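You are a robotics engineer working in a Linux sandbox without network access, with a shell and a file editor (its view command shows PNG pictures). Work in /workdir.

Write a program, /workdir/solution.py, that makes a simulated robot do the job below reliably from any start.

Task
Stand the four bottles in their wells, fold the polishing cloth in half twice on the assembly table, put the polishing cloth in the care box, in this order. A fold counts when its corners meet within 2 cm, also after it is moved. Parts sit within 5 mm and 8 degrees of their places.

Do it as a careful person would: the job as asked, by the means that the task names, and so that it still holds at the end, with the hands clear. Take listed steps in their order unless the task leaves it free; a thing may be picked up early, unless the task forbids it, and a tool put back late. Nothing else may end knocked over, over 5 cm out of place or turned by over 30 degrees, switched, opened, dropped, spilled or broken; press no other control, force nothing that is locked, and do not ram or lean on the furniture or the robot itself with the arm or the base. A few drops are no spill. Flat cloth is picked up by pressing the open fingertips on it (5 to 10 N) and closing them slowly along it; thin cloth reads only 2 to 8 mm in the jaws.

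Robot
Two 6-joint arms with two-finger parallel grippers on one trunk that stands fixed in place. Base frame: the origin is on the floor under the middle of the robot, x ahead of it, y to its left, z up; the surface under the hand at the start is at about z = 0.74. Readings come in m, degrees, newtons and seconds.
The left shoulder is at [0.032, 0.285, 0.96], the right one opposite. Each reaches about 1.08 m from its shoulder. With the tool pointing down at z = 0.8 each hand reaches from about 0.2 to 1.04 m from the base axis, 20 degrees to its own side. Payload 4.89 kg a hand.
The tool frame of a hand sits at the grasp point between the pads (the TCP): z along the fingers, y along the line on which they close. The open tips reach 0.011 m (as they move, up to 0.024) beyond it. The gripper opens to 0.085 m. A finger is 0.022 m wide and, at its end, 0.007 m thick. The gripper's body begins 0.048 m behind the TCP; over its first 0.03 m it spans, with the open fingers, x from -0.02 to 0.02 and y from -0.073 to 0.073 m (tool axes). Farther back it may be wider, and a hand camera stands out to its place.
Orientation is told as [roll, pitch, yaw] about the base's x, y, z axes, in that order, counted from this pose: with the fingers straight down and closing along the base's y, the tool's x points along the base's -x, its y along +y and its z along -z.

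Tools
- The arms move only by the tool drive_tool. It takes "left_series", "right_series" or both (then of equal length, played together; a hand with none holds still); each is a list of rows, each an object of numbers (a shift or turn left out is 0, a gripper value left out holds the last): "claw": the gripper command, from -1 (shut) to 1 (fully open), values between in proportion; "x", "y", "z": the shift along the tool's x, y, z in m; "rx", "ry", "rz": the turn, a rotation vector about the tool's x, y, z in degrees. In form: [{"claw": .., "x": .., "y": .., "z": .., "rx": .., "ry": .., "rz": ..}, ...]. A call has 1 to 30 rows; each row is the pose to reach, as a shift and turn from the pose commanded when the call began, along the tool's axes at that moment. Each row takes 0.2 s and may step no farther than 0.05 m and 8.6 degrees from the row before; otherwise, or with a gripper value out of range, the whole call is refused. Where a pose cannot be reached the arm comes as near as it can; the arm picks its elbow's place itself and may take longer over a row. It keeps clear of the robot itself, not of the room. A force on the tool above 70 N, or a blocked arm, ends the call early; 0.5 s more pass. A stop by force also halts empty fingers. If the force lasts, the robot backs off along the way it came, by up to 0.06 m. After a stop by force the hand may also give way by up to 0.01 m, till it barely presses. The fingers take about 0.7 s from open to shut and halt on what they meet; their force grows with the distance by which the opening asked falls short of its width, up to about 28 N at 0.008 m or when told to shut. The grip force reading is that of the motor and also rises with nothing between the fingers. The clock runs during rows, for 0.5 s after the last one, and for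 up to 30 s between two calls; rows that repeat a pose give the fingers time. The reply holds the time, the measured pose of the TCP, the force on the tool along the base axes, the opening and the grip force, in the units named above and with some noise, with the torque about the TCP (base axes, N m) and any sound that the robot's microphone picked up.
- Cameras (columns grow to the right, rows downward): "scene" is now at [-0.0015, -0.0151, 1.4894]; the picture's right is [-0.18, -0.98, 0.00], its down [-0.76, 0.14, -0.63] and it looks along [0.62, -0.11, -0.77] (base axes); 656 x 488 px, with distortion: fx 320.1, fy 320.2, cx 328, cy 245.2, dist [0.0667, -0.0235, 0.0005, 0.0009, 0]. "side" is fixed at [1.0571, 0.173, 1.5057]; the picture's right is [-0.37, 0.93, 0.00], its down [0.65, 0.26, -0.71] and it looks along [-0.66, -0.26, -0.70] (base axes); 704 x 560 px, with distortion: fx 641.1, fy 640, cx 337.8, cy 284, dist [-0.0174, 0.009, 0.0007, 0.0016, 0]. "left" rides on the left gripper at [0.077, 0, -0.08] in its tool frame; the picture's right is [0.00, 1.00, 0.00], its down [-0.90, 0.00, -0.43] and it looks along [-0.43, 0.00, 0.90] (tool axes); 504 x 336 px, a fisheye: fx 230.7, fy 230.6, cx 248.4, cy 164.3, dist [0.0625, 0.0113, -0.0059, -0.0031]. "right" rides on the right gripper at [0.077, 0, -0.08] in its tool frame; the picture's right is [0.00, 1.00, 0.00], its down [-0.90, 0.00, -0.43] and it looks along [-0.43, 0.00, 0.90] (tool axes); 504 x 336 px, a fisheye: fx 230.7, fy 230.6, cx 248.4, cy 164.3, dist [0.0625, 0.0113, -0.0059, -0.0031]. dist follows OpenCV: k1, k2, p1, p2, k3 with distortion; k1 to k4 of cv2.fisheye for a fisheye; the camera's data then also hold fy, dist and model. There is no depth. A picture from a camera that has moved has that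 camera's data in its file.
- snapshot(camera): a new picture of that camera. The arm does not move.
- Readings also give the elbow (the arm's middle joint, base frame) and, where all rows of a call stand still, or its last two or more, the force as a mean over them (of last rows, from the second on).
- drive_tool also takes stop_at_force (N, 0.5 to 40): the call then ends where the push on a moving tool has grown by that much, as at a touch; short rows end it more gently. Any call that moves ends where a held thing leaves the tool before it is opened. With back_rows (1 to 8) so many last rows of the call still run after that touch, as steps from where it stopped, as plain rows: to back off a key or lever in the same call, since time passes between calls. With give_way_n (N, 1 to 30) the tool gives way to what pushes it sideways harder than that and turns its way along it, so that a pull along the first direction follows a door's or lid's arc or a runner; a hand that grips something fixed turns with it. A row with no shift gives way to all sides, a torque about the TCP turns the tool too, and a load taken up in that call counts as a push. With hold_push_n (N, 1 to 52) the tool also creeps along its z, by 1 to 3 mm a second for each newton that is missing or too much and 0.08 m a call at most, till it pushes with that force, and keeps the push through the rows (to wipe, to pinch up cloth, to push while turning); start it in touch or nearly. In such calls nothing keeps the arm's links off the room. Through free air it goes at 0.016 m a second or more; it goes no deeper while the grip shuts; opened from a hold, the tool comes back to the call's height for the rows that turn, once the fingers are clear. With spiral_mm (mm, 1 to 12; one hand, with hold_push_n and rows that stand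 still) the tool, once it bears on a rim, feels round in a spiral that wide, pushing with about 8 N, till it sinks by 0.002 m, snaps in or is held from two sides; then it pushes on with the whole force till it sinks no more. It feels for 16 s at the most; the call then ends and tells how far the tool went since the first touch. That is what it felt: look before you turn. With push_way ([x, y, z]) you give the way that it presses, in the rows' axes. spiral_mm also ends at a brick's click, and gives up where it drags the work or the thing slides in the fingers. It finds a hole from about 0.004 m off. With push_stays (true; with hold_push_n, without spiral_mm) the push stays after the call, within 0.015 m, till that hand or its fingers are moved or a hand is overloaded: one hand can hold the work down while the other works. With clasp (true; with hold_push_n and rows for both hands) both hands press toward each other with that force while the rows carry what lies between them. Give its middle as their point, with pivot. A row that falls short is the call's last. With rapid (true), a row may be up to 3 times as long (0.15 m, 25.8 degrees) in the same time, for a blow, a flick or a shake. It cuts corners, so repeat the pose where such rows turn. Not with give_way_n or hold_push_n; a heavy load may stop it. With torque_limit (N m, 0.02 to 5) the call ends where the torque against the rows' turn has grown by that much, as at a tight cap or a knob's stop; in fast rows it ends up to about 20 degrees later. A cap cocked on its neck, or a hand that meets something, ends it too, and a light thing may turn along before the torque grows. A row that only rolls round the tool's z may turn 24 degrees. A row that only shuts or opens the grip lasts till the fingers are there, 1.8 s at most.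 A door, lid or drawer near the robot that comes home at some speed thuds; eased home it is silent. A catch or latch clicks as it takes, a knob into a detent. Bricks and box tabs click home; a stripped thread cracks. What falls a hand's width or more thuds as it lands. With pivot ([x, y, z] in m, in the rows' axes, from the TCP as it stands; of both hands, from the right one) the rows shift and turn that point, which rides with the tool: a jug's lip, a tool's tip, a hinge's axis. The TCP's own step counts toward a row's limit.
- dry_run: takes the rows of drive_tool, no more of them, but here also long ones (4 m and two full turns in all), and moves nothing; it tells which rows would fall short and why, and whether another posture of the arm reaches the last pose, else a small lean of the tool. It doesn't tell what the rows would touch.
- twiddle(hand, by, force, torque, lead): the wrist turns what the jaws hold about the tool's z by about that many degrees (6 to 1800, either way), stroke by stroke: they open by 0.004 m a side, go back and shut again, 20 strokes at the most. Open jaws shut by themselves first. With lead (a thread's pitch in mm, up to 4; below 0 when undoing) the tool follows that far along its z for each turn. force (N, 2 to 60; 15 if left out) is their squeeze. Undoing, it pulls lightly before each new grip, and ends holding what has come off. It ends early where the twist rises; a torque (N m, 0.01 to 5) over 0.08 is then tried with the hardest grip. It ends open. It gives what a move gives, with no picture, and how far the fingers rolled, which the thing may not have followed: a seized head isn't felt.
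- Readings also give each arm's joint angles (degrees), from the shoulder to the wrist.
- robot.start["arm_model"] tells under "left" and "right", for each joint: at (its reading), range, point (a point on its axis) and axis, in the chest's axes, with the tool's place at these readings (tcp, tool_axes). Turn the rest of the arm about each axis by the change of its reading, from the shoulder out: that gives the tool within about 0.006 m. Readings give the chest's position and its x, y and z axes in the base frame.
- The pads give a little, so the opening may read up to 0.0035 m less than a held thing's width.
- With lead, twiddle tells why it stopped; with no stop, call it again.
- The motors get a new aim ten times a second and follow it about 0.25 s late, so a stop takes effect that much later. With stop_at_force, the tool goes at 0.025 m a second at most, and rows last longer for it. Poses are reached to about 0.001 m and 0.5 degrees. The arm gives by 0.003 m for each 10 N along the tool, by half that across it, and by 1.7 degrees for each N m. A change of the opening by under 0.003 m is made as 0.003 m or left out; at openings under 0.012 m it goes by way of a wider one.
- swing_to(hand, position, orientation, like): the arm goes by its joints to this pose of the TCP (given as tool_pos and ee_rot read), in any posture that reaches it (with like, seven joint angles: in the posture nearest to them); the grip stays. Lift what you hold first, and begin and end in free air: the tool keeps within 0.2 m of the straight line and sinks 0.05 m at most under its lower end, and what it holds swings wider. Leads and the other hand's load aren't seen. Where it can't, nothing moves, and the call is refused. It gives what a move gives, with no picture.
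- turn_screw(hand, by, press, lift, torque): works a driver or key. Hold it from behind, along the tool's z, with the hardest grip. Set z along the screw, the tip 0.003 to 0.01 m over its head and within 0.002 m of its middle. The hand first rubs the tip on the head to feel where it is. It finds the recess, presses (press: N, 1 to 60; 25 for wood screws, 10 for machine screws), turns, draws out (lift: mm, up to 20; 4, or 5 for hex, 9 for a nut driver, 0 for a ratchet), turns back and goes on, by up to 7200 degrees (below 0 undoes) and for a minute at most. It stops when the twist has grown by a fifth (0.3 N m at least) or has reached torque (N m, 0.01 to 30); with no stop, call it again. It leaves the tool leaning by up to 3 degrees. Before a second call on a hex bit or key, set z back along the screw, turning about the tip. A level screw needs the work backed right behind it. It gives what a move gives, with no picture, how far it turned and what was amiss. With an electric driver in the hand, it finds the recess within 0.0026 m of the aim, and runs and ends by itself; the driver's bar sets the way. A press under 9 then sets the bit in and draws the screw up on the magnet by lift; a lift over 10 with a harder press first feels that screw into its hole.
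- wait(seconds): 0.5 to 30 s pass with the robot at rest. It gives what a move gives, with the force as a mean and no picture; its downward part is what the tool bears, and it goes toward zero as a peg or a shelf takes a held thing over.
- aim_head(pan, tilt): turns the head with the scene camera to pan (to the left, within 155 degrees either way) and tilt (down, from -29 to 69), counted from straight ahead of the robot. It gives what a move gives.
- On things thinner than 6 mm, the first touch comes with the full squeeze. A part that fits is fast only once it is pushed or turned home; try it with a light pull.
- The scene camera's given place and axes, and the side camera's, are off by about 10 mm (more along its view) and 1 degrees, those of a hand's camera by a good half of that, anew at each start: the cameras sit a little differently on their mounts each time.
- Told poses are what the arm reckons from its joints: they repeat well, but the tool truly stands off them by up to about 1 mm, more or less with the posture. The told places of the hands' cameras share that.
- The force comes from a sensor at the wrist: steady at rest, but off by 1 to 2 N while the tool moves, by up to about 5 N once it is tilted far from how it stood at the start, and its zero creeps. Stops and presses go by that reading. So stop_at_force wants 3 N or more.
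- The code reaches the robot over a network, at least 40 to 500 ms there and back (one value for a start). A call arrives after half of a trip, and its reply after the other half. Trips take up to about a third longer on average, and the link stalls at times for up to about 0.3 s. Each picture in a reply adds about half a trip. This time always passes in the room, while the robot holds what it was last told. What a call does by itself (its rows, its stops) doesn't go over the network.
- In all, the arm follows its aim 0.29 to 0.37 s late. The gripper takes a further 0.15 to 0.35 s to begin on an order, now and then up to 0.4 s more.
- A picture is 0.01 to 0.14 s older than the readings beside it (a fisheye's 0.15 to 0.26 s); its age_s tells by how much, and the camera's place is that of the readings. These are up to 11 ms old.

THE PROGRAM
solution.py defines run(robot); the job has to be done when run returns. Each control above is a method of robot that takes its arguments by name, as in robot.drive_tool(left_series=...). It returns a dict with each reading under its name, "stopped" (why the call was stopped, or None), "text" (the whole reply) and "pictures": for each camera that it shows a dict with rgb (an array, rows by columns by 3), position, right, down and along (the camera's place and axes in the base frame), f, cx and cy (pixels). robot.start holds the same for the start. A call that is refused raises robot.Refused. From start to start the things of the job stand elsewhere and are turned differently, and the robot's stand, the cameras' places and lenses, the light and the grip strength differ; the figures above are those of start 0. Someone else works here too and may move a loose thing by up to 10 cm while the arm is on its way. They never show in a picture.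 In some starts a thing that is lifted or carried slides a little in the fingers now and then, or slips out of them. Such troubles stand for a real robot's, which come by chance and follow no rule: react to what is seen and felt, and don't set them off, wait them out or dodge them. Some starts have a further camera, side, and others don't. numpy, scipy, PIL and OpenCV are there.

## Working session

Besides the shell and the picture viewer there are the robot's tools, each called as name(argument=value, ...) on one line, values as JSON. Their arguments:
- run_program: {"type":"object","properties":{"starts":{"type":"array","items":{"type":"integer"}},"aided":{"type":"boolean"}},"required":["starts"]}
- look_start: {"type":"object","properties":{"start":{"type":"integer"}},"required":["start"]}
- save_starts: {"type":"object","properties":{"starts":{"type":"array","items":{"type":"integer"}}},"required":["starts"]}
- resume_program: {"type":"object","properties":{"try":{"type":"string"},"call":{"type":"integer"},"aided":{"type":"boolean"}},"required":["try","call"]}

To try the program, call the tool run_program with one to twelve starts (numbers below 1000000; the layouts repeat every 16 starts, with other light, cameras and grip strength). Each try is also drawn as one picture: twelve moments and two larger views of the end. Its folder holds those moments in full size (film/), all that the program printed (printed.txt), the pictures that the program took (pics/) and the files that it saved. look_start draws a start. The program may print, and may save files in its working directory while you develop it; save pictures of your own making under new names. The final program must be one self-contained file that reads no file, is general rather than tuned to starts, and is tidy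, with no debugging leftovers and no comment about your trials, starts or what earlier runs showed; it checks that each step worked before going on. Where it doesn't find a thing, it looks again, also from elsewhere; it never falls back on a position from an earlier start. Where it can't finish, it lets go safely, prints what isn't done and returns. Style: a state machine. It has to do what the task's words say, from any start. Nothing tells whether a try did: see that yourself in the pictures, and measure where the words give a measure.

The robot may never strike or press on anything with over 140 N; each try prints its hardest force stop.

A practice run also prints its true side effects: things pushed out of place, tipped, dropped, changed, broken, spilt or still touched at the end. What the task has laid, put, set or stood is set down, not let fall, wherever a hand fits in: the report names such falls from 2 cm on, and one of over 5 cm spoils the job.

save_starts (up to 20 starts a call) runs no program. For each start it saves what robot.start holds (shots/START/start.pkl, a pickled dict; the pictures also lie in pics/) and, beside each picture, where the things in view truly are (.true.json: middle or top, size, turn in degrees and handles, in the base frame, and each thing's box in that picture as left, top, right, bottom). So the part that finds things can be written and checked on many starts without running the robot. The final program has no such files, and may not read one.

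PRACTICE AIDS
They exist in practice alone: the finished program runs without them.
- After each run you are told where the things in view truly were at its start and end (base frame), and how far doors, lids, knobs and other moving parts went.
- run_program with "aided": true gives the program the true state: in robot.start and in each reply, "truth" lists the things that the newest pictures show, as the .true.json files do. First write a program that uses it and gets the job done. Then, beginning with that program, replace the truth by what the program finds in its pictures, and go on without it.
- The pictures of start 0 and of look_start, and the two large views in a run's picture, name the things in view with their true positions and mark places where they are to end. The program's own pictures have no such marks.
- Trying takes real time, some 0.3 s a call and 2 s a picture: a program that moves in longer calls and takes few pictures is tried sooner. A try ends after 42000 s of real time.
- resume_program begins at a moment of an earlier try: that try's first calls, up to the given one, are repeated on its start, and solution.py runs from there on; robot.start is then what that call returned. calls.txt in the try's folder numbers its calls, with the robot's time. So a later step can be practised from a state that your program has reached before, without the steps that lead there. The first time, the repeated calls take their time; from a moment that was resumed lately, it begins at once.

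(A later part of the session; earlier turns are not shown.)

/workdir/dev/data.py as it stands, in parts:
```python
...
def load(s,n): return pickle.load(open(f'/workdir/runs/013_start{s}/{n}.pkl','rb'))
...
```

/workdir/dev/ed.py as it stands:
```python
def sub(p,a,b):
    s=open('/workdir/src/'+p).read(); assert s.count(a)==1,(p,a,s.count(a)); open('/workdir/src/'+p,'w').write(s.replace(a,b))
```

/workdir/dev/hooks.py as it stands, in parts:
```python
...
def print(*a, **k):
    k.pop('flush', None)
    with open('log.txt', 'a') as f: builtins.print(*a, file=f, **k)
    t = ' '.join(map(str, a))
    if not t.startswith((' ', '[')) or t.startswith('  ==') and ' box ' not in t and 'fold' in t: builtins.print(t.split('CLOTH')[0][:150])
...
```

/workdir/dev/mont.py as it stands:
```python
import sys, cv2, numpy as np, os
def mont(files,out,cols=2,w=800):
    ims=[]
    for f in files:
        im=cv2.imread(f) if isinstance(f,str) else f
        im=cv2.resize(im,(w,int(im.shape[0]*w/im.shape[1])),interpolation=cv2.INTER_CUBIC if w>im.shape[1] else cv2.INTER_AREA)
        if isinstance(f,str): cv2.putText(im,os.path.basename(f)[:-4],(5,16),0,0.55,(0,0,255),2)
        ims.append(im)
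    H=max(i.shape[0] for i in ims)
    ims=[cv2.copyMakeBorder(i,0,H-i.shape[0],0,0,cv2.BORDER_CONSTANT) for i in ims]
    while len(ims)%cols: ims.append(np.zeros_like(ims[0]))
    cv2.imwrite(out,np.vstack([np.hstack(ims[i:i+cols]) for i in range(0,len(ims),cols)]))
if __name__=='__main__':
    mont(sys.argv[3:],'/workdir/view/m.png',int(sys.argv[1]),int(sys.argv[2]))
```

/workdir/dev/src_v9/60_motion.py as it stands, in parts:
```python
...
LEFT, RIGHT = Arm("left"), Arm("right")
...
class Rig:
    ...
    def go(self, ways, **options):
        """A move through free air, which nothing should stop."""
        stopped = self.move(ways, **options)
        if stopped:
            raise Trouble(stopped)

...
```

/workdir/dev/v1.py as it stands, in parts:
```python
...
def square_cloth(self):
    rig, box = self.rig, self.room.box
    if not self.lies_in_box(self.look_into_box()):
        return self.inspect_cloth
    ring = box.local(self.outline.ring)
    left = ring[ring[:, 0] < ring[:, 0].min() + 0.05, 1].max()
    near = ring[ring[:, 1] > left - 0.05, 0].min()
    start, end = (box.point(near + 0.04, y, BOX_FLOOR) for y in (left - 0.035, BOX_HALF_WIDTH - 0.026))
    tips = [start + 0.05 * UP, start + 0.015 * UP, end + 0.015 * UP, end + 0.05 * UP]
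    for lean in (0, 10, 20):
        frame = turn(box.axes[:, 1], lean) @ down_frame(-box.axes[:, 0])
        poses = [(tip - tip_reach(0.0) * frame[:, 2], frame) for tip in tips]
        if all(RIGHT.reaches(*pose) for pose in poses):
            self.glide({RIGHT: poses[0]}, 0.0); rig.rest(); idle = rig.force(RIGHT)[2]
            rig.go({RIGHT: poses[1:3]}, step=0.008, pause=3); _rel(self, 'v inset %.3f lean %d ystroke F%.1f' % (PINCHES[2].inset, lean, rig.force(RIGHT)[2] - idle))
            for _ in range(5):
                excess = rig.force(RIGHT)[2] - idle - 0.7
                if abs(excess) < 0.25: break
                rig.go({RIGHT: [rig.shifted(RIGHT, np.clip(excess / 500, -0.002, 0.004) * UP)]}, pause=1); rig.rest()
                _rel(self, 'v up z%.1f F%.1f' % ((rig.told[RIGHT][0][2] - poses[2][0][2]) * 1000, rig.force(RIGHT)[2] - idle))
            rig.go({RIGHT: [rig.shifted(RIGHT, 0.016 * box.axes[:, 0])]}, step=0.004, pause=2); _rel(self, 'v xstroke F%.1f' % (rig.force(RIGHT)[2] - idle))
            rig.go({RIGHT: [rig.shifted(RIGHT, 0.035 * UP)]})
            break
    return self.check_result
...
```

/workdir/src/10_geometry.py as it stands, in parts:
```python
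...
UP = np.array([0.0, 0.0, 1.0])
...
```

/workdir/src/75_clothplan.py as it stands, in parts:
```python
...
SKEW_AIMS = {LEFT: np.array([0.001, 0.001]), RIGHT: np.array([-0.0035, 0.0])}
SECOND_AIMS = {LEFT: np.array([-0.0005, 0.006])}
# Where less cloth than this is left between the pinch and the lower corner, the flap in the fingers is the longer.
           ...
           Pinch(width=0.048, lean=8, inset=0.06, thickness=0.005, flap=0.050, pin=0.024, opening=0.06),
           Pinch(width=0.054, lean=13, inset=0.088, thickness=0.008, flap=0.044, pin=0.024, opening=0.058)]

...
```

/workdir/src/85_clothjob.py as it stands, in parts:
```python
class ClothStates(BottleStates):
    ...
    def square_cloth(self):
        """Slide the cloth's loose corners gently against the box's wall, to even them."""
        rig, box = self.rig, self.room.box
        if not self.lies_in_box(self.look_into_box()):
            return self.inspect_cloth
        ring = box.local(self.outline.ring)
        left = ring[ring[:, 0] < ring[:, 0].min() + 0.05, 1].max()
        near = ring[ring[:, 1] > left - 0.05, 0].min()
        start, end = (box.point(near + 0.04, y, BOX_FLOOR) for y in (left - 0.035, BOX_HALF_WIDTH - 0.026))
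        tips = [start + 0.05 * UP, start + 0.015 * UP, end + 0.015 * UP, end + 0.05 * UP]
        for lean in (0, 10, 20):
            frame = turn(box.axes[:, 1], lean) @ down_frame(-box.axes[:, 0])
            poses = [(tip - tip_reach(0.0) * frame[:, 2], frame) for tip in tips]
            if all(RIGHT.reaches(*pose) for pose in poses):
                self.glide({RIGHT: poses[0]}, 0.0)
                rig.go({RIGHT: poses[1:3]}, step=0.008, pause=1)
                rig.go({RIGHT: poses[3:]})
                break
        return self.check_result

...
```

run_program(starts=[212,213,214,215,216,217,218,219,220,221,222,223], aided=true)

```text
start 212: the program ran to its end; ended at 508 s after 229 calls; force stops 0; side effects: none; picture: runs/089_start212/film.png
truly, at the start (base frame, m): sealer bottle middle [0.609, 0.035, 0.761], turned 179.0 degrees; cleaner bottle middle [0.823, -0.061, 0.765], turned -88.0 degrees; polish bottle middle [0.451, 0.014, 0.757], turned -3.0 degrees; filler bottle middle [0.504, -0.008, 0.754], turned 0.0 degrees; polishing cloth middle [0.617, 0.173, 0.765], its own corners [[0.682, 0.243, 0.744], [0.631, 0.151, 0.742], [0.529, 0.255, 0.744], [0.712, 0.115, 0.751]], 21% lying open; assembly table top [0.76, -0.09, 0.74], turned -90.0 degrees; care box top [0.534, -0.285, 0.756], turned -90.0 degrees; care kit board middle [0.57, -0.23, 0.746], turned -90.0 degrees; care box middle [0.57, -0.285, 0.774], turned -90.0 degrees
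truly, at the end (base frame, m): sealer bottle middle [0.687, -0.202, 0.81], turned 115.0 degrees; cleaner bottle middle [0.687, -0.262, 0.818], turned -128.0 degrees; polish bottle middle [0.688, -0.32, 0.803], turned 97.0 degrees; filler bottle middle [0.687, -0.369, 0.797], turned 2.0 degrees; polishing cloth middle [0.539, -0.258, 0.769], its own corners [[0.476, -0.177, 0.781], [0.473, -0.178, 0.759], [0.474, -0.175, 0.764], [0.48, -0.175, 0.772]], 27% lying open; assembly table top [0.76, -0.09, 0.74], turned -90.0 degrees; care box top [0.534, -0.285, 0.756], turned -90.0 degrees; care box middle [0.57, -0.285, 0.774], turned -90.0 degrees; care kit board middle [0.57, -0.23, 0.746], turned -90.0 degrees
  == fold1 c2-c1 [ 1. -4.  6.] c3-c0 [-8. 14. 13.] max 16 
  == fold2 c0-c1 [11. -6. 24.] c3-c1 [ 0. -5. 12.] c2-c1 [ 0. -2.  6.] max 13 
Done.

start 213: the program ran to its end; ended at 370 s after 176 calls; force stops 0; side effects: none; picture: runs/089_start213/film.png
truly, at the start (base frame, m): sealer bottle middle [0.434, -0.258, 0.806], turned 2.0 degrees; cleaner bottle middle [0.578, -0.313, 0.814], turned 144.0 degrees; polish bottle middle [0.372, -0.281, 0.799], turned -151.0 degrees; filler bottle middle [0.444, -0.324, 0.793], turned 63.0 degrees; polishing cloth middle [0.466, -0.031, 0.765], its own corners [[0.543, 0.027, 0.744], [0.476, -0.054, 0.742], [0.394, 0.066, 0.744], [0.55, -0.104, 0.751]], 20% lying open; assembly table top [0.66, -0.29, 0.74], turned -90.0 degrees; care box top [0.434, -0.485, 0.756], turned -90.0 degrees; care box middle [0.47, -0.485, 0.774], turned -90.0 degrees; care kit board middle [0.47, -0.43, 0.746], turned -90.0 degrees; purple t-shirt middle [0.637, -0.858, 0.784], its own corners (two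 of the hem, then the upper outer ends) [[0.645, -0.952, 0.743], [0.619, -0.848, 0.742], [0.766, -0.939, 0.752], [0.578, -0.927, 0.741]], the middle of its top edge [0.669, -0.748, 0.745], 12% lying open
truly, at the end (base frame, m): sealer bottle middle [0.587, -0.402, 0.81], turned 28.0 degrees; cleaner bottle middle [0.586, -0.462, 0.818], turned 163.0 degrees; polish bottle middle [0.587, -0.52, 0.803], turned -147.0 degrees; filler bottle middle [0.586, -0.57, 0.797], turned 97.0 degrees; polishing cloth middle [0.452, -0.45, 0.769], its own corners [[0.381, -0.375, 0.781], [0.384, -0.375, 0.759], [0.385, -0.375, 0.765], [0.389, -0.375, 0.771]], 25% lying open; assembly table top [0.66, -0.29, 0.74], turned -90.0 degrees; care box top [0.434, -0.485, 0.756], turned -90.0 degrees; care box middle [0.47, -0.485, 0.774], turned -90.0 degrees; care kit board middle [0.47, -0.43, 0.746], turned -90.0 degrees
take_bottle: the sealer bottle is not held by its body
  == fold1 c2-c1 [0. 1. 6.] c3-c0 [-2. 12. 16.] max 12 
  == fold2 c0-c1 [ 0. -5. 21.] c3-c1 [-1.  0. 12.] c2-c1 [-1.  1.  6.] max 6 
Done.

start 214: the program ran to its end; ended at 322 s after 169 calls; force stops 0; side effects: none; picture: runs/089_start214/film.png
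truly, at the start (base frame, m): sealer bottle middle [0.38, -0.12, 0.761], turned 11.0 degrees; cleaner bottle middle [0.663, -0.269, 0.814], turned 14.0 degrees; polish bottle middle [0.582, -0.275, 0.799], turned -95.0 degrees; filler bottle middle [0.533, -0.206, 0.793], turned 47.0 degrees; polishing cloth middle [0.564, -0.041, 0.765], its own corners [[0.606, 0.045, 0.744], [0.583, -0.058, 0.742], [0.455, 0.013, 0.743], [0.671, -0.068, 0.751]], 21% lying open; assembly table top [0.76, -0.24, 0.74], turned -90.0 degrees; care box top [0.534, -0.435, 0.756], turned -90.0 degrees; care box middle [0.57, -0.435, 0.774], turned -90.0 degrees; care kit board middle [0.57, -0.38, 0.746], turned -90.0 degrees
truly, at the end (base frame, m): sealer bottle middle [0.686, -0.351, 0.81], turned -20.0 degrees; cleaner bottle middle [0.686, -0.412, 0.818], turned 34.0 degrees; polish bottle middle [0.687, -0.469, 0.803], turned -94.0 degrees; filler bottle middle [0.687, -0.519, 0.797], turned 57.0 degrees; polishing cloth middle [0.543, -0.401, 0.77], its own corners [[0.478, -0.325, 0.783], [0.476, -0.325, 0.759], [0.477, -0.325, 0.765], [0.482, -0.325, 0.771]], 25% lying open; assembly table top [0.76, -0.24, 0.74], turned -90.0 degrees; care box top [0.534, -0.435, 0.756], turned -90.0 degrees; care kit board middle [0.57, -0.38, 0.746], turned -90.0 degrees; care box middle [0.57, -0.435, 0.774], turned -90.0 degrees
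  == fold1 c2-c1 [1. 2. 5.] c3-c0 [-7. 13. 14.] max 15 
  == fold2 c0-c1 [ 8. -4. 20.] c3-c1 [ 0. -1. 12.] c2-c1 [0. 3. 6.] max 11 
Done.

start 215: the program ran to its end; ended at 347 s after 168 calls; force stops 0; side effects: none; picture: runs/089_start215/film.png
truly, at the start (base frame, m): sealer bottle middle [0.451, -0.116, 0.761], turned -1.0 degrees; cleaner bottle middle [0.661, -0.225, 0.814], turned -149.0 degrees; polish bottle middle [0.589, -0.226, 0.799], turned -54.0 degrees; filler bottle middle [0.432, -0.234, 0.793], turned 35.0 degrees; polishing cloth middle [0.572, -0.025, 0.764], its own corners [[0.618, 0.059, 0.744], [0.591, -0.042, 0.742], [0.462, 0.035, 0.743], [0.678, -0.058, 0.752]], 22% lying open; assembly table top [0.71, -0.24, 0.74], turned -90.0 degrees; care box top [0.484, -0.435, 0.756], turned -90.0 degrees; care box middle [0.52, -0.435, 0.774], turned -90.0 degrees; care kit board middle [0.52, -0.38, 0.746], turned -90.0 degrees; purple t-shirt middle [0.687, -0.808, 0.784], its own corners (two of the hem, then the upper outer ends) [[0.695, -0.902, 0.743], [0.669, -0.798, 0.742], [0.816, -0.889, 0.752], [0.628, -0.877, 0.741]], the middle of its top edge [0.719, -0.698, 0.745], 12% lying open
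truly, at the end (base frame, m): sealer bottle middle [0.636, -0.352, 0.81], turned -12.0 degrees; cleaner bottle middle [0.637, -0.413, 0.818], turned -130.0 degrees; polish bottle middle [0.637, -0.471, 0.803], turned -55.0 degrees; filler bottle middle [0.637, -0.522, 0.797], turned 45.0 degrees; polishing cloth middle [0.487, -0.41, 0.769], its own corners [[0.421, -0.334, 0.78], [0.42, -0.328, 0.759], [0.42, -0.325, 0.766], [0.423, -0.33, 0.775]], 27% lying open; assembly table top [0.71, -0.24, 0.74], turned -90.0 degrees; care box top [0.484, -0.435, 0.756], turned -90.0 degrees; care box middle [0.52, -0.435, 0.774], turned -90.0 degrees; care kit board middle [0.52, -0.38, 0.746], turned -90.0 degrees
  == fold1 c2-c1 [ 8.  5. 14.] c3-c0 [-11.  16.   9.] max 19 
  == fold2 c0-c1 [12. -7. 20.] c3-c1 [ 8. -1. 13.] c2-c1 [6. 6. 8.] max 14 
Done.

start 216: the program ran to its end; ended at 325 s after 165 calls; force stops 0; side effects: none; picture: runs/089_start216/film.png
truly, at the start (base frame, m): sealer bottle middle [0.524, -0.221, 0.806], turned -132.0 degrees; cleaner bottle middle [0.693, -0.215, 0.814], turned -55.0 degrees; polish bottle middle [0.613, -0.273, 0.799], turned -37.0 degrees; filler bottle middle [0.438, -0.213, 0.793], turned -34.0 degrees; polishing cloth middle [0.567, -0.041, 0.765], its own corners [[0.618, 0.04, 0.744], [0.584, -0.06, 0.742], [0.465, 0.023, 0.744], [0.671, -0.08, 0.751]], 21% lying open; assembly table top [0.76, -0.24, 0.74], turned -90.0 degrees; care box top [0.534, -0.435, 0.756], turned -90.0 degrees; care box middle [0.57, -0.435, 0.774], turned -90.0 degrees; care kit board middle [0.57, -0.38, 0.746], turned -90.0 degrees
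truly, at the end (base frame, m): sealer bottle middle [0.687, -0.353, 0.81], turned -171.0 degrees; cleaner bottle middle [0.687, -0.412, 0.818], turned -35.0 degrees; polish bottle middle [0.687, -0.47, 0.803], turned -37.0 degrees; filler bottle middle [0.687, -0.52, 0.797], turned -31.0 degrees; polishing cloth middle [0.548, -0.401, 0.77], its own corners [[0.482, -0.325, 0.782], [0.482, -0.325, 0.759], [0.481, -0.325, 0.765], [0.488, -0.325, 0.775]], 25% lying open; assembly table top [0.76, -0.24, 0.74], turned -90.0 degrees; care box top [0.534, -0.435, 0.756], turned -90.0 degrees; care kit board middle [0.57, -0.38, 0.746], turned -90.0 degrees; care box middle [0.57, -0.435, 0.774], turned -90.0 degrees
  == fold1 c2-c1 [-1.  2.  6.] c3-c0 [-4.  9. 10.] max 10 
  == fold2 c0-c1 [ 4. -7. 21.] c3-c1 [ 2.  0. 11.] c2-c1 [-1.  2.  6.] max 10 
Done.

start 217: the program ran to its end; ended at 336 s after 183 calls; force stops 0; side effects: none; picture: runs/089_start217/film.png
truly, at the start (base frame, m): sealer bottle middle [0.487, -0.223, 0.806], turned -108.0 degrees; cleaner bottle middle [0.642, -0.2, 0.814], turned -90.0 degrees; polish bottle middle [0.57, -0.208, 0.799], turned -80.0 degrees; filler bottle middle [0.383, -0.109, 0.754], turned 0.0 degrees; polishing cloth middle [0.514, 0.013, 0.765], its own corners [[0.541, 0.105, 0.744], [0.536, 0.0, 0.742], [0.398, 0.048, 0.744], [0.625, 0.004, 0.751]], 21% lying open; assembly table top [0.71, -0.19, 0.74], turned -90.0 degrees; care box top [0.484, -0.385, 0.756], turned -90.0 degrees; care box middle [0.52, -0.385, 0.774], turned -90.0 degrees; care kit board middle [0.52, -0.33, 0.746], turned -90.0 degrees; purple t-shirt middle [0.687, -0.758, 0.784], its own corners (two of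 the hem, then the upper outer ends) [[0.695, -0.852, 0.743], [0.669, -0.748, 0.742], [0.816, -0.839, 0.752], [0.628, -0.827, 0.741]], the middle of its top edge [0.719, -0.648, 0.745], 12% lying open
truly, at the end (base frame, m): sealer bottle middle [0.636, -0.301, 0.81], turned -99.0 degrees; cleaner bottle middle [0.637, -0.361, 0.818], turned -80.0 degrees; polish bottle middle [0.637, -0.42, 0.803], turned -89.0 degrees; filler bottle middle [0.636, -0.469, 0.797], turned -73.0 degrees; polishing cloth middle [0.492, -0.358, 0.769], its own corners [[0.425, -0.28, 0.78], [0.427, -0.28, 0.759], [0.422, -0.275, 0.764], [0.431, -0.276, 0.773]], 27% lying open; assembly table top [0.71, -0.19, 0.74], turned -90.0 degrees; care box top [0.484, -0.384, 0.756], turned -90.0 degrees; care box middle [0.52, -0.384, 0.774], turned -90.0 degrees; care kit board middle [0.52, -0.33, 0.746], turned -90.0 degrees
  == fold1 c2-c1 [-3. -3.  5.] c3-c0 [-4. 10. 10.] max 11 
  == fold2 c0-c1 [  4. -12.  21.] c3-c1 [ 0. -7. 12.] c2-c1 [-3. -2.  5.] max 13 
Done.

start 218: the program ran to its end; ended at 567 s after 258 calls; force stops 0; side effects: none; picture: runs/089_start218/film.png
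truly, at the start (base frame, m): sealer bottle middle [0.49, -0.268, 0.806], turned -116.0 degrees; cleaner bottle middle [0.829, -0.2, 0.765], turned -88.0 degrees; polish bottle middle [0.561, -0.127, 0.757], turned -1.0 degrees; filler bottle middle [0.434, -0.159, 0.754], turned 180.0 degrees; polishing cloth middle [0.625, -0.009, 0.765], its own corners [[0.7, 0.051, 0.744], [0.635, -0.032, 0.742], [0.55, 0.086, 0.744], [0.711, -0.079, 0.751]], 21% lying open; assembly table top [0.76, -0.24, 0.74], turned -90.0 degrees; care box top [0.534, -0.435, 0.756], turned -90.0 degrees; care box middle [0.57, -0.435, 0.774], turned -90.0 degrees; care kit board middle [0.57, -0.38, 0.746], turned -90.0 degrees
truly, at the end (base frame, m): sealer bottle middle [0.687, -0.352, 0.81], turned -87.0 degrees; cleaner bottle middle [0.687, -0.412, 0.818], turned 75.0 degrees; polish bottle middle [0.687, -0.47, 0.803], turned -58.0 degrees; filler bottle middle [0.687, -0.52, 0.797], turned 112.0 degrees; polishing cloth middle [0.542, -0.401, 0.77], its own corners [[0.48, -0.325, 0.785], [0.477, -0.325, 0.759], [0.478, -0.325, 0.764], [0.482, -0.325, 0.778]], 24% lying open; assembly table top [0.76, -0.24, 0.74], turned -90.0 degrees; care box top [0.534, -0.435, 0.756], turned -90.0 degrees; care kit board middle [0.57, -0.38, 0.746], turned -90.0 degrees; care box middle [0.57, -0.435, 0.774], turned -90.0 degrees
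take_bottle: stopped in row 3 (right hand): the held thing left the tool; the commanded pose is now the measured one
insert_bottle: stopped in row 5 (right hand): the held thing left the tool; the commanded pose is now the measured one
insert_bottle: stopped in row 6 (right hand): the held thing left the tool; the commanded pose is now the measured one
  == fold1 c2-c1 [0. 3. 7.] c3-c0 [-5. 10. 12.] max 11 
  == fold2 c0-c1 [10.  0. 21.] c3-c1 [ 3.  3. 12.] c2-c1 [0. 3. 6.] max 10 
Done.

start 219: the program ran to its end; ended at 374 s after 185 calls; force stops 0; side effects: none; picture: runs/089_start219/film.png
truly, at the start (base frame, m): sealer bottle middle [0.676, -0.107, 0.806], turned 94.0 degrees; cleaner bottle middle [0.567, 0.052, 0.765], turned 178.0 degrees; polish bottle middle [0.401, 0.009, 0.757], turned 0.0 degrees; filler bottle middle [0.563, -0.137, 0.793], turned 61.0 degrees; polishing cloth middle [0.539, 0.174, 0.765], its own corners [[0.616, 0.23, 0.744], [0.548, 0.15, 0.742], [0.468, 0.272, 0.744], [0.622, 0.099, 0.751]], 21% lying open; assembly table top [0.71, -0.09, 0.74], turned -90.0 degrees; care box top [0.484, -0.285, 0.756], turned -90.0 degrees; care box middle [0.52, -0.285, 0.774], turned -90.0 degrees; care kit board middle [0.52, -0.23, 0.746], turned -90.0 degrees; purple t-shirt middle [0.687, -0.658, 0.784], its own corners (two of the hem, then the upper outer ends) [[0.695, -0.752, 0.743], [0.669, -0.648, 0.742], [0.816, -0.739, 0.752], [0.628, -0.727, 0.741]], the middle of its top edge [0.719, -0.548, 0.745], 12% lying open
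truly, at the end (base frame, m): sealer bottle middle [0.636, -0.201, 0.81], turned 104.0 degrees; cleaner bottle middle [0.637, -0.26, 0.818], turned 103.0 degrees; polish bottle middle [0.637, -0.318, 0.803], turned -145.0 degrees; filler bottle middle [0.637, -0.368, 0.797], turned 71.0 degrees; polishing cloth middle [0.5, -0.253, 0.769], its own corners [[0.425, -0.18, 0.779], [0.434, -0.177, 0.759], [0.431, -0.174, 0.765], [0.434, -0.174, 0.771]], 26% lying open; assembly table top [0.71, -0.09, 0.74], turned -90.0 degrees; care box top [0.484, -0.284, 0.756], turned -90.0 degrees; care box middle [0.52, -0.284, 0.774], turned -90.0 degrees; care kit board middle [0.52, -0.23, 0.746], turned -90.0 degrees; purple t-shirt middle [0.687, -0.658, 0.784], its own corners (two of the hem, then the upper outer ends) [[0.695, -0.752, 0.743], [0.669, -0.648, 0.742], [0.816, -0.739, 0.752], [0.628, -0.727, 0.741]], the middle of its top edge [0.719, -0.548, 0.745], 12% lying open
  == fold1 c2-c1 [3. 2. 5.] c3-c0 [-7. 13.  9.] max 15 
  == fold2 c0-c1 [11. -2. 22.] c3-c1 [ 6.  4. 12.] c2-c1 [3. 3. 5.] max 11 
Done.

start 220: the program ran to its end; ended at 451 s after 198 calls; force stops 0; side effects: none; picture: runs/089_start220/film.png
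truly, at the start (base frame, m): sealer bottle middle [0.409, -0.124, 0.761], turned -167.0 degrees; cleaner bottle middle [0.4, -0.264, 0.814], turned 177.0 degrees; polish bottle middle [0.585, -0.231, 0.799], turned 86.0 degrees; filler bottle middle [0.378, -0.157, 0.754], turned 15.0 degrees; polishing cloth middle [0.534, -0.053, 0.764], its own corners [[0.563, 0.038, 0.745], [0.555, -0.068, 0.742], [0.414, -0.011, 0.743], [0.644, -0.068, 0.751]], 22% lying open; assembly table top [0.71, -0.24, 0.74], turned -90.0 degrees; care box top [0.484, -0.435, 0.756], turned -90.0 degrees; care box middle [0.52, -0.435, 0.774], turned -90.0 degrees; care kit board middle [0.52, -0.38, 0.746], turned -90.0 degrees; purple t-shirt middle [0.687, -0.808, 0.784], its own corners (two of the hem, then the upper outer ends) [[0.695, -0.902, 0.743], [0.669, -0.798, 0.742], [0.816, -0.889, 0.752], [0.628, -0.877, 0.741]], the middle of its top edge [0.719, -0.698, 0.745], 12% lying open
truly, at the end (base frame, m): sealer bottle middle [0.637, -0.352, 0.81], turned 108.0 degrees; cleaner bottle middle [0.637, -0.412, 0.818], turned -163.0 degrees; polish bottle middle [0.636, -0.471, 0.803], turned 85.0 degrees; filler bottle middle [0.636, -0.52, 0.797], turned -123.0 degrees; polishing cloth middle [0.495, -0.407, 0.769], its own corners [[0.429, -0.326, 0.78], [0.435, -0.327, 0.759], [0.435, -0.325, 0.768], [0.435, -0.325, 0.774]], 26% lying open; assembly table top [0.71, -0.24, 0.74], turned -90.0 degrees; care box top [0.484, -0.435, 0.756], turned -90.0 degrees; care box middle [0.52, -0.435, 0.774], turned -90.0 degrees; care kit board middle [0.52, -0.38, 0.746], turned -90.0 degrees
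  == fold1 c2-c1 [8. 5. 7.] c3-c0 [-9. 10.  9.] max 13 
  == fold2 c0-c1 [12. -1. 23.] c3-c1 [ 5.  5. 12.] c2-c1 [8. 5. 6.] max 12 
Done.

start 221: the program ran to its end; ended at 408 s after 210 calls; force stops 0; side effects: none; picture: runs/089_start221/film.png
truly, at the start (base frame, m): sealer bottle middle [0.4, -0.296, 0.806], turned 2.0 degrees; cleaner bottle middle [0.661, -0.161, 0.765], turned -3.0 degrees; polish bottle middle [0.492, -0.302, 0.799], turned 136.0 degrees; filler bottle middle [0.313, -0.322, 0.793], turned -9.0 degrees; polishing cloth middle [0.465, -0.036, 0.765], its own corners [[0.541, 0.023, 0.744], [0.475, -0.059, 0.742], [0.391, 0.06, 0.744], [0.55, -0.108, 0.751]], 20% lying open; assembly table top [0.66, -0.29, 0.74], turned -90.0 degrees; care box top [0.434, -0.485, 0.756], turned -90.0 degrees; care box middle [0.47, -0.485, 0.774], turned -90.0 degrees; care kit board middle [0.47, -0.43, 0.746], turned -90.0 degrees
truly, at the end (base frame, m): sealer bottle middle [0.586, -0.403, 0.81], turned 30.0 degrees; cleaner bottle middle [0.588, -0.462, 0.818], turned -159.0 degrees; polish bottle middle [0.587, -0.522, 0.803], turned 110.0 degrees; filler bottle middle [0.587, -0.57, 0.797], turned 22.0 degrees; polishing cloth middle [0.448, -0.46, 0.769], its own corners [[0.389, -0.376, 0.786], [0.391, -0.383, 0.759], [0.392, -0.376, 0.763], [0.391, -0.375, 0.779]], 26% lying open; assembly table top [0.66, -0.29, 0.74], turned -90.0 degrees; care box top [0.434, -0.485, 0.756], turned -90.0 degrees; care box middle [0.47, -0.485, 0.774], turned -90.0 degrees; care kit board middle [0.47, -0.43, 0.746], turned -90.0 degrees
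insert_bottle: stopped in row 12 (right hand): the held thing left the tool; the commanded pose is now the measured one
  == fold1 c2-c1 [ 0.  3. 12.] c3-c0 [-4. 11. 14.] max 12 
  == fold2 c0-c1 [ 4.  5. 20.] c3-c1 [ 2. 13. 11.] c2-c1 [-1.  3.  5.] max 13 
Done.

start 222: the program ran to its end; ended at 471 s after 225 calls; force stops 0; side effects: none; picture: runs/089_start222/film.png
truly, at the start (base frame, m): sealer bottle middle [0.426, -0.113, 0.806], turned 90.0 degrees; cleaner bottle middle [0.623, -0.083, 0.814], turned 169.0 degrees; polish bottle middle [0.554, 0.018, 0.757], turned -179.0 degrees; filler bottle middle [0.487, -0.004, 0.754], turned -179.0 degrees; polishing cloth middle [0.577, 0.168, 0.765], its own corners [[0.631, 0.247, 0.744], [0.593, 0.149, 0.742], [0.478, 0.238, 0.744], [0.679, 0.125, 0.751]], 21% lying open; assembly table top [0.71, -0.09, 0.74], turned -90.0 degrees; care box top [0.484, -0.285, 0.756], turned -90.0 degrees; care box middle [0.52, -0.285, 0.774], turned -90.0 degrees; care kit board middle [0.52, -0.23, 0.746], turned -90.0 degrees
truly, at the end (base frame, m): sealer bottle middle [0.636, -0.203, 0.81], turned 87.0 degrees; cleaner bottle middle [0.636, -0.262, 0.818], turned 180.0 degrees; polish bottle middle [0.637, -0.32, 0.803], turned -40.0 degrees; filler bottle middle [0.636, -0.371, 0.797], turned 27.0 degrees; polishing cloth middle [0.503, -0.252, 0.769], its own corners [[0.436, -0.175, 0.78], [0.437, -0.182, 0.759], [0.436, -0.175, 0.763], [0.435, -0.175, 0.775]], 25% lying open; assembly table top [0.71, -0.09, 0.74], turned -90.0 degrees; care box top [0.484, -0.285, 0.756], turned -90.0 degrees; care box middle [0.52, -0.285, 0.774], turned -90.0 degrees; care kit board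 middle [0.52, -0.23, 0.746], turned -90.0 degrees; purple t-shirt middle [0.687, -0.658, 0.784], its own corners (two of the hem, then the upper outer ends) [[0.695, -0.752, 0.743], [0.669, -0.648, 0.742], [0.816, -0.739, 0.752], [0.628, -0.727, 0.741]], the middle of its top edge [0.719, -0.548, 0.745], 12% lying open
insert_bottle: stopped in row 10 (right hand): the held thing left the tool; the commanded pose is now the measured one
insert_bottle: stopped in row 6 (right hand): the held thing left the tool; the commanded pose is now the measured one
  == fold1 c2-c1 [2. 3. 6.] c3-c0 [-6. 12. 10.] max 13 
  == fold2 c0-c1 [12.  1. 20.] c3-c1 [ 6.  5. 12.] c2-c1 [2. 3. 5.] max 12 
Done.

start 223: the program ran to its end; ended at 370 s after 182 calls; force stops 0; side effects: none; picture: runs/089_start223/film.png
truly, at the start (base frame, m): sealer bottle middle [0.593, -0.069, 0.761], turned -179.0 degrees; cleaner bottle middle [0.702, -0.196, 0.814], turned 83.0 degrees; polish bottle middle [0.519, -0.084, 0.757], turned 180.0 degrees; filler bottle middle [0.464, -0.177, 0.793], turned -70.0 degrees; polishing cloth middle [0.622, 0.039, 0.765], its own corners [[0.706, 0.086, 0.744], [0.629, 0.014, 0.742], [0.563, 0.144, 0.744], [0.696, -0.045, 0.751]], 21% lying open; assembly table top [0.76, -0.19, 0.74], turned -90.0 degrees; care box top [0.534, -0.385, 0.756], turned -90.0 degrees; care box middle [0.57, -0.385, 0.774], turned -90.0 degrees; care kit board middle [0.57, -0.33, 0.746], turned -90.0 degrees
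truly, at the end (base frame, m): sealer bottle middle [0.685, -0.304, 0.81], turned 111.0 degrees; cleaner bottle middle [0.686, -0.364, 0.818], turned 93.0 degrees; polish bottle middle [0.687, -0.422, 0.803], turned 158.0 degrees; filler bottle middle [0.687, -0.472, 0.797], turned -60.0 degrees; polishing cloth middle [0.551, -0.353, 0.769], its own corners [[0.487, -0.277, 0.787], [0.488, -0.277, 0.759], [0.484, -0.277, 0.765], [0.491, -0.277, 0.779]], 25% lying open; assembly table top [0.76, -0.19, 0.74], turned -90.0 degrees; care box top [0.534, -0.386, 0.756], turned -90.0 degrees; care box middle [0.57, -0.386, 0.774], turned -90.0 degrees; care kit board middle [0.57, -0.33, 0.746], turned -90.0 degrees
  == fold1 c2-c1 [2. 3. 8.] c3-c0 [-8. 12.  9.] max 14 
  == fold2 c0-c1 [14. -2. 21.] c3-c1 [ 7.  2. 11.] c2-c1 [2. 3. 5.] max 14 
Done.
```

```bash
cd /workdir; for m in 0 1 2; do for s in $(seq 212 223); do if [ $((s%3)) = $m ]; then echo "$s"; grep -- "== fold2\|== box\|== v " runs/089_start$s/log.txt | sed 's/CLOTH.*//; s/  == //; s/c\([0-9]\)-c[0-9] //g; s/\. */ /g; s/\[ */[/g; s/ \]/]/g' | awk '/^v up/{u=$0;next} {if(u){print "   "u;u=""}; print "   "$0}' ; fi; done; done
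```

```text
213
   fold2 [0 -5 21] [-1 0 12] [-1 1 6] max 6 
   box [-6 -2 19] [1 -2 12] [0 -2 6] max 7 
   v inset 0 058 lean 0 ystroke F2 3 [-5 -1 19] [2 0 12] [1 -1 6] max 7 
   v up z2 2 F0 9 [-5 0 19] [2 0 12] [1 0 6] max 7 
   v xstroke F0 7 [-2 0 22] [5 0 12] [2 0 6] max 7 
   box [-3 0 22] [5 0 12] [1 0 6] max 8 
216
   fold2 [4 -7 21] [2 0 11] [-1 2 6] max 10 
   box [-3 -6 19] [1 -1 12] [-2 -3 5] max 7 
   v inset 0 058 lean 0 ystroke F1 2 [-5 -5 23] [1 0 13] [-2 -1 7] max 8 
   v up z0 6 F0 5 [-5 -4 23] [1 0 13] [-2 0 7] max 7 
   v xstroke F1 0 [0 -4 23] [6 0 16] [-1 -1 6] max 7 
   box [0 0 23] [6 0 16] [-1 0 6] max 7 
219
   fold2 [11 -2 22] [6 4 12] [3 3 5] max 11 
   box [-5 -12 18] [0 2 12] [-1 7 5] max 19 
   v inset 0 058 lean 0 ystroke F0 4 [-6 -9 17] [1 4 12] [1 5 7] max 16 
   v up z-0 6 F0 5 [-6 -9 17] [1 4 12] [1 5 6] max 16 
   v xstroke F0 7 [-6 -8 16] [1 3 13] [-3 4 8] max 13 
   box [-9 -3 20] [0 3 12] [-3 3 6] max 11 
222
   fold2 [12 1 20] [6 5 12] [2 3 5] max 12 
   box [-2 1 18] [0 12 11] [-2 7 5] max 12 
   v inset 0 058 lean 0 ystroke F1 1 [-2 6 19] [2 7 13] [-1 6 6] max 7 
   v up z0 8 F0 9 [-1 6 18] [2 7 12] [-1 6 5] max 7 
   v xstroke F1 0 [1 6 22] [-2 7 17] [-1 6 5] max 7 
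   box [-1 7 21] [-2 7 16] [-1 7 4] max 7 
214
   fold2 [8 -4 20] [0 -1 12] [0 3 6] max 11 
   box [-1 -1 20] [3 -2 12] [1 0 6] max 4 
   v inset 0 070 lean 0 ystroke F2 5 [0 0 18] [3 0 12] [2 0 6] max 3 
   v up z3 6 F0 5 [0 0 18] [4 0 11] [2 0 5] max 4 
   v xstroke F0 4 [2 0 23] [6 0 12] [1 0 6] max 6 
   box [2 0 24] [6 0 12] [1 0 6] max 6 
217
   fold2 [4 -12 21] [0 -7 12] [-3 -2 5] max 13 
   box [-2 -7 19] [2 1 12] [-4 8 5] max 15 
   v inset 0 070 lean 0 ystroke F1 1 [-2 -2 16] [3 3 10] [-2 7 5] max 9 
   v up z0 8 F0 7 [-2 -1 16] [3 3 10] [-2 7 5] max 8 
   v xstroke F1 3 [-1 -1 16] [4 3 10] [-5 6 5] max 9 
   box [-2 0 21] [4 4 14] [-5 5 5] max 9 
220
   fold2 [12 -1 23] [5 5 12] [8 5 6] max 12 
   box [-3 -7 19] [0 5 11] [4 8 5] max 17 
   v inset 0 070 lean 0 ystroke F0 8 [-5 -2 19] [1 3 13] [5 3 7] max 11 
   v xstroke F1 2 [-5 -2 19] [0 2 15] [0 2 9] max 6 
   box [-6 1 21] [0 2 15] [0 2 9] max 6 
223
   fold2 [14 -2 21] [7 2 11] [2 3 5] max 14 
   box [0 5 20] [3 8 11] [1 5 5] max 9 
   v inset 0 070 lean 0 ystroke F0 5 [1 3 21] [4 4 13] [2 3 6] max 6 
   v xstroke F1 4 [0 1 27] [3 1 20] [-4 1 6] max 7 
   box [-1 0 28] [3 0 20] [-4 0 6] max 7 
212
   fold2 [11 -6 24] [0 -5 12] [0 -2 6] max 13 
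   box [4 -4 23] [6 2 13] [5 10 5] max 14 
   v inset 0 078 lean 0 ystroke F1 4 [5 1 20] [7 4 13] [5 6 7] max 8 
   v up z1 4 F0 8 [5 1 20] [7 5 12] [5 6 7] max 9 
   v xstroke F1 1 [6 0 20] [8 4 12] [-1 4 5] max 9 
   box [3 1 22] [7 3 13] [1 3 5] max 8 
215
   fold2 [12 -7 20] [8 -1 13] [6 6 8] max 14 
   box [2 -12 18] [4 -2 13] [4 10 7] max 22 
   v inset 0 078 lean 0 ystroke F2 1 [1 -8 17] [4 -2 12] [4 6 7] max 14 
   v up z2 8 F0 6 [1 -8 18] [4 -1 12] [3 6 7] max 14 
   v xstroke F0 9 [6 -4 19] [5 -1 14] [0 5 7] max 11 
   box [1 -6 21] [3 -2 16] [0 3 7] max 9 
218
   fold2 [10 0 21] [3 3 12] [0 3 6] max 10 
   box [0 0 19] [6 3 12] [3 1 6] max 7 
   v inset 0 078 lean 0 ystroke F1 7 [-1 -1 21] [6 0 13] [3 0 6] max 7 
   v up z1 0 F0 8 [-1 0 21] [6 1 12] [3 0 5] max 7 
   v xstroke F1 2 [4 -1 25] [6 0 18] [1 0 5] max 6 
   box [3 0 26] [5 0 19] [1 0 5] max 5 
221
   fold2 [4 5 20] [2 13 11] [-1 3 5] max 13 
   box [-5 11 21] [4 17 13] [0 7 5] max 17 
   v inset 0 078 lean 0 ystroke F1 7 [-3 10 21] [5 11 13] [1 6 3] max 12 
   v up z2 0 F0 6 [-3 10 21] [5 11 13] [1 6 3] max 12 
   v xstroke F0 8 [-3 8 27] [0 9 20] [1 7 5] max 9 
   box [-2 7 27] [0 8 20] [1 7 4] max 8 
```

```bash
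cd /workdir; python3 - <<'E'
import sys,re
sys.path.insert(0,'dev')
from ed import sub
sub('75_clothplan.py','inset=0.088','inset=0.068')
sub('75_clothplan.py','np.array([-0.0005, 0.006])','np.array([-0.002, 0.006])')
sub('85_clothjob.py','''"""Slide the cloth's loose corners gently against the box's wall, to even them."""''','''"""Slide the cloth's loose corners gently against the box's wall and a little along it, to even them."""''')
sub('85_clothjob.py','''        tips = [start + 0.05 * UP, start + 0.015 * UP, end + 0.015 * UP, end + 0.05 * UP]
''','''        onward = end + 0.016 * box.axes[:, 0] - 0.001 * box.axes[:, 1]
        tips = [spot + z * UP for spot, z in ((start, 0.05), (start, 0.015), (end, 0.015),
                                              (end, 0.0165), (onward, 0.0165), (onward, 0.05))]
''')
sub('85_clothjob.py','''                rig.go({RIGHT: poses[1:3]}, step=0.008, pause=1)
                rig.go({RIGHT: poses[3:]})
''','''                rig.go({RIGHT: poses[1:3]}, step=0.008, pause=3)
                rig.go({RIGHT: poses[3:5]}, step=0.004, pause=2)
                rig.go({RIGHT: poses[5:]})
''')
E
dev/build.sh; awk '$2<330' runs/088_start208/calls.txt | awk '{printf "%s:%d%s ", $1,$2,substr($4,1,1)}'; echo; ls runs/088_start208/pics | grep "right.png" | cut -c1-3 | head -50 | tr '\n' ' '
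```

```text
2392 solution.py
1:2d 2:2s 3:3s 4:6d 5:6s 6:7s 7:9d 8:9s 9:10s 10:18d 11:20d 12:20s 13:23d 14:23s 15:25d 16:25s 17:59d 18:59s 19:61d 20:65d 21:67d 22:69d 23:69s 24:77d 25:77s 26:78s 27:80d 28:81d 29:84d 30:85d 31:87d 32:88d 33:90d 34:91d 35:92d 36:94d 37:95d 38:96d 39:98d 40:99d 41:101d 42:102d 43:103d 44:105d 45:106d 46:108d 47:109d 48:110d 49:112d 50:113d 51:115d 52:116d 53:117w 54:118d 55:121d 56:125d 57:126d 58:128d 59:131d 60:132s 61:134d 62:134s 63:136d 64:136s 65:165d 66:166s 67:168d 68:171d 69:173d 70:175d 71:175s 72:182d 73:182s 74:183s 75:185d 76:186d 77:189d 78:190d 79:192d 80:193d 81:195d 82:196d 83:197d 84:199d 85:200d 86:201d 87:203d 88:204d 89:206d 90:207d 91:208d 92:210d 93:211d 94:213d 95:214d 96:215d 97:217d 98:218d 99:220d 100:221d 101:222w 102:223d 103:226d 104:229d 105:231d 106:233d 107:236d 108:236s 109:239d 110:239s 111:241d 112:241s 113:270d 114:270s 115:272d 116:276d 117:278d 118:279d 119:280s 120:284d 121:285s 122:285s 123:287d 124:289d 125:293d 126:294d 127:296d 128:296s 129:302d 130:305d 131:305s 132:306d 133:310d 134:312d 135:314d 136:314s 137:322d 138:322s 139:326s 140:328d 
000 003 007 010 014 016 019 022 028 031 032 074 076 079 082 088 090 091 130 132 134 137 142 145 146 152 156 161 164 165 171 174 179 181 182 189 191 197 199 200 207 210 213 216 228 231 238 244 260 264 
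```

```bash
cd /workdir; P=runs/088_start208/pics; python3 dev/mont.py 4 480 $(for n in 022 028 031 032 082 088 090 091 142 145 146 152; do echo $P/${n}_right.png; done); for n in 031 032 090 091 145 146; do python3 -c "
import json; d=json.load(open('$P/${n}_right.json')); print($n,d['position'],d['along'],d['right'])"; done
```

```text
145 [0.6871, -0.2073, 1.0087] [-0.0022, -0.4301, -0.9028] [1.0, -0.0031, -0.0011]
146 [0.687, -0.2073, 1.0088] [-0.0022, -0.4302, -0.9028] [1.0, -0.003, -0.001]  File "<string>", line 2
    import json; d=json.load(open('runs/088_start208/pics/031_right.json')); print(031,d['position'],d['along'],d['right'])
                                                                                   ^
SyntaxError: leading zeros in decimal integer literals are not permitted; use an 0o prefix for octal integers
  File "<string>", line 2
    import json; d=json.load(open('runs/088_start208/pics/032_right.json')); print(032,d['position'],d['along'],d['right'])
                                                                                   ^
SyntaxError: leading zeros in decimal integer literals are not permitted; use an 0o prefix for octal integers
  File "<string>", line 2
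    import json; d=json.load(open('runs/088_start208/pics/090_right.json')); print(090,d['position'],d['along'],d['right'])
                                                                                   ^
SyntaxError: leading zeros in decimal integer literals are not permitted; use an 0o prefix for octal integers
  File "<string>", line 2
    import json; d=json.load(open('runs/088_start208/pics/091_right.json')); print(091,d['position'],d['along'],d['right'])
                                                                                   ^
SyntaxError: leading zeros in decimal integer literals are not permitted; use an 0o prefix for octal integers
```

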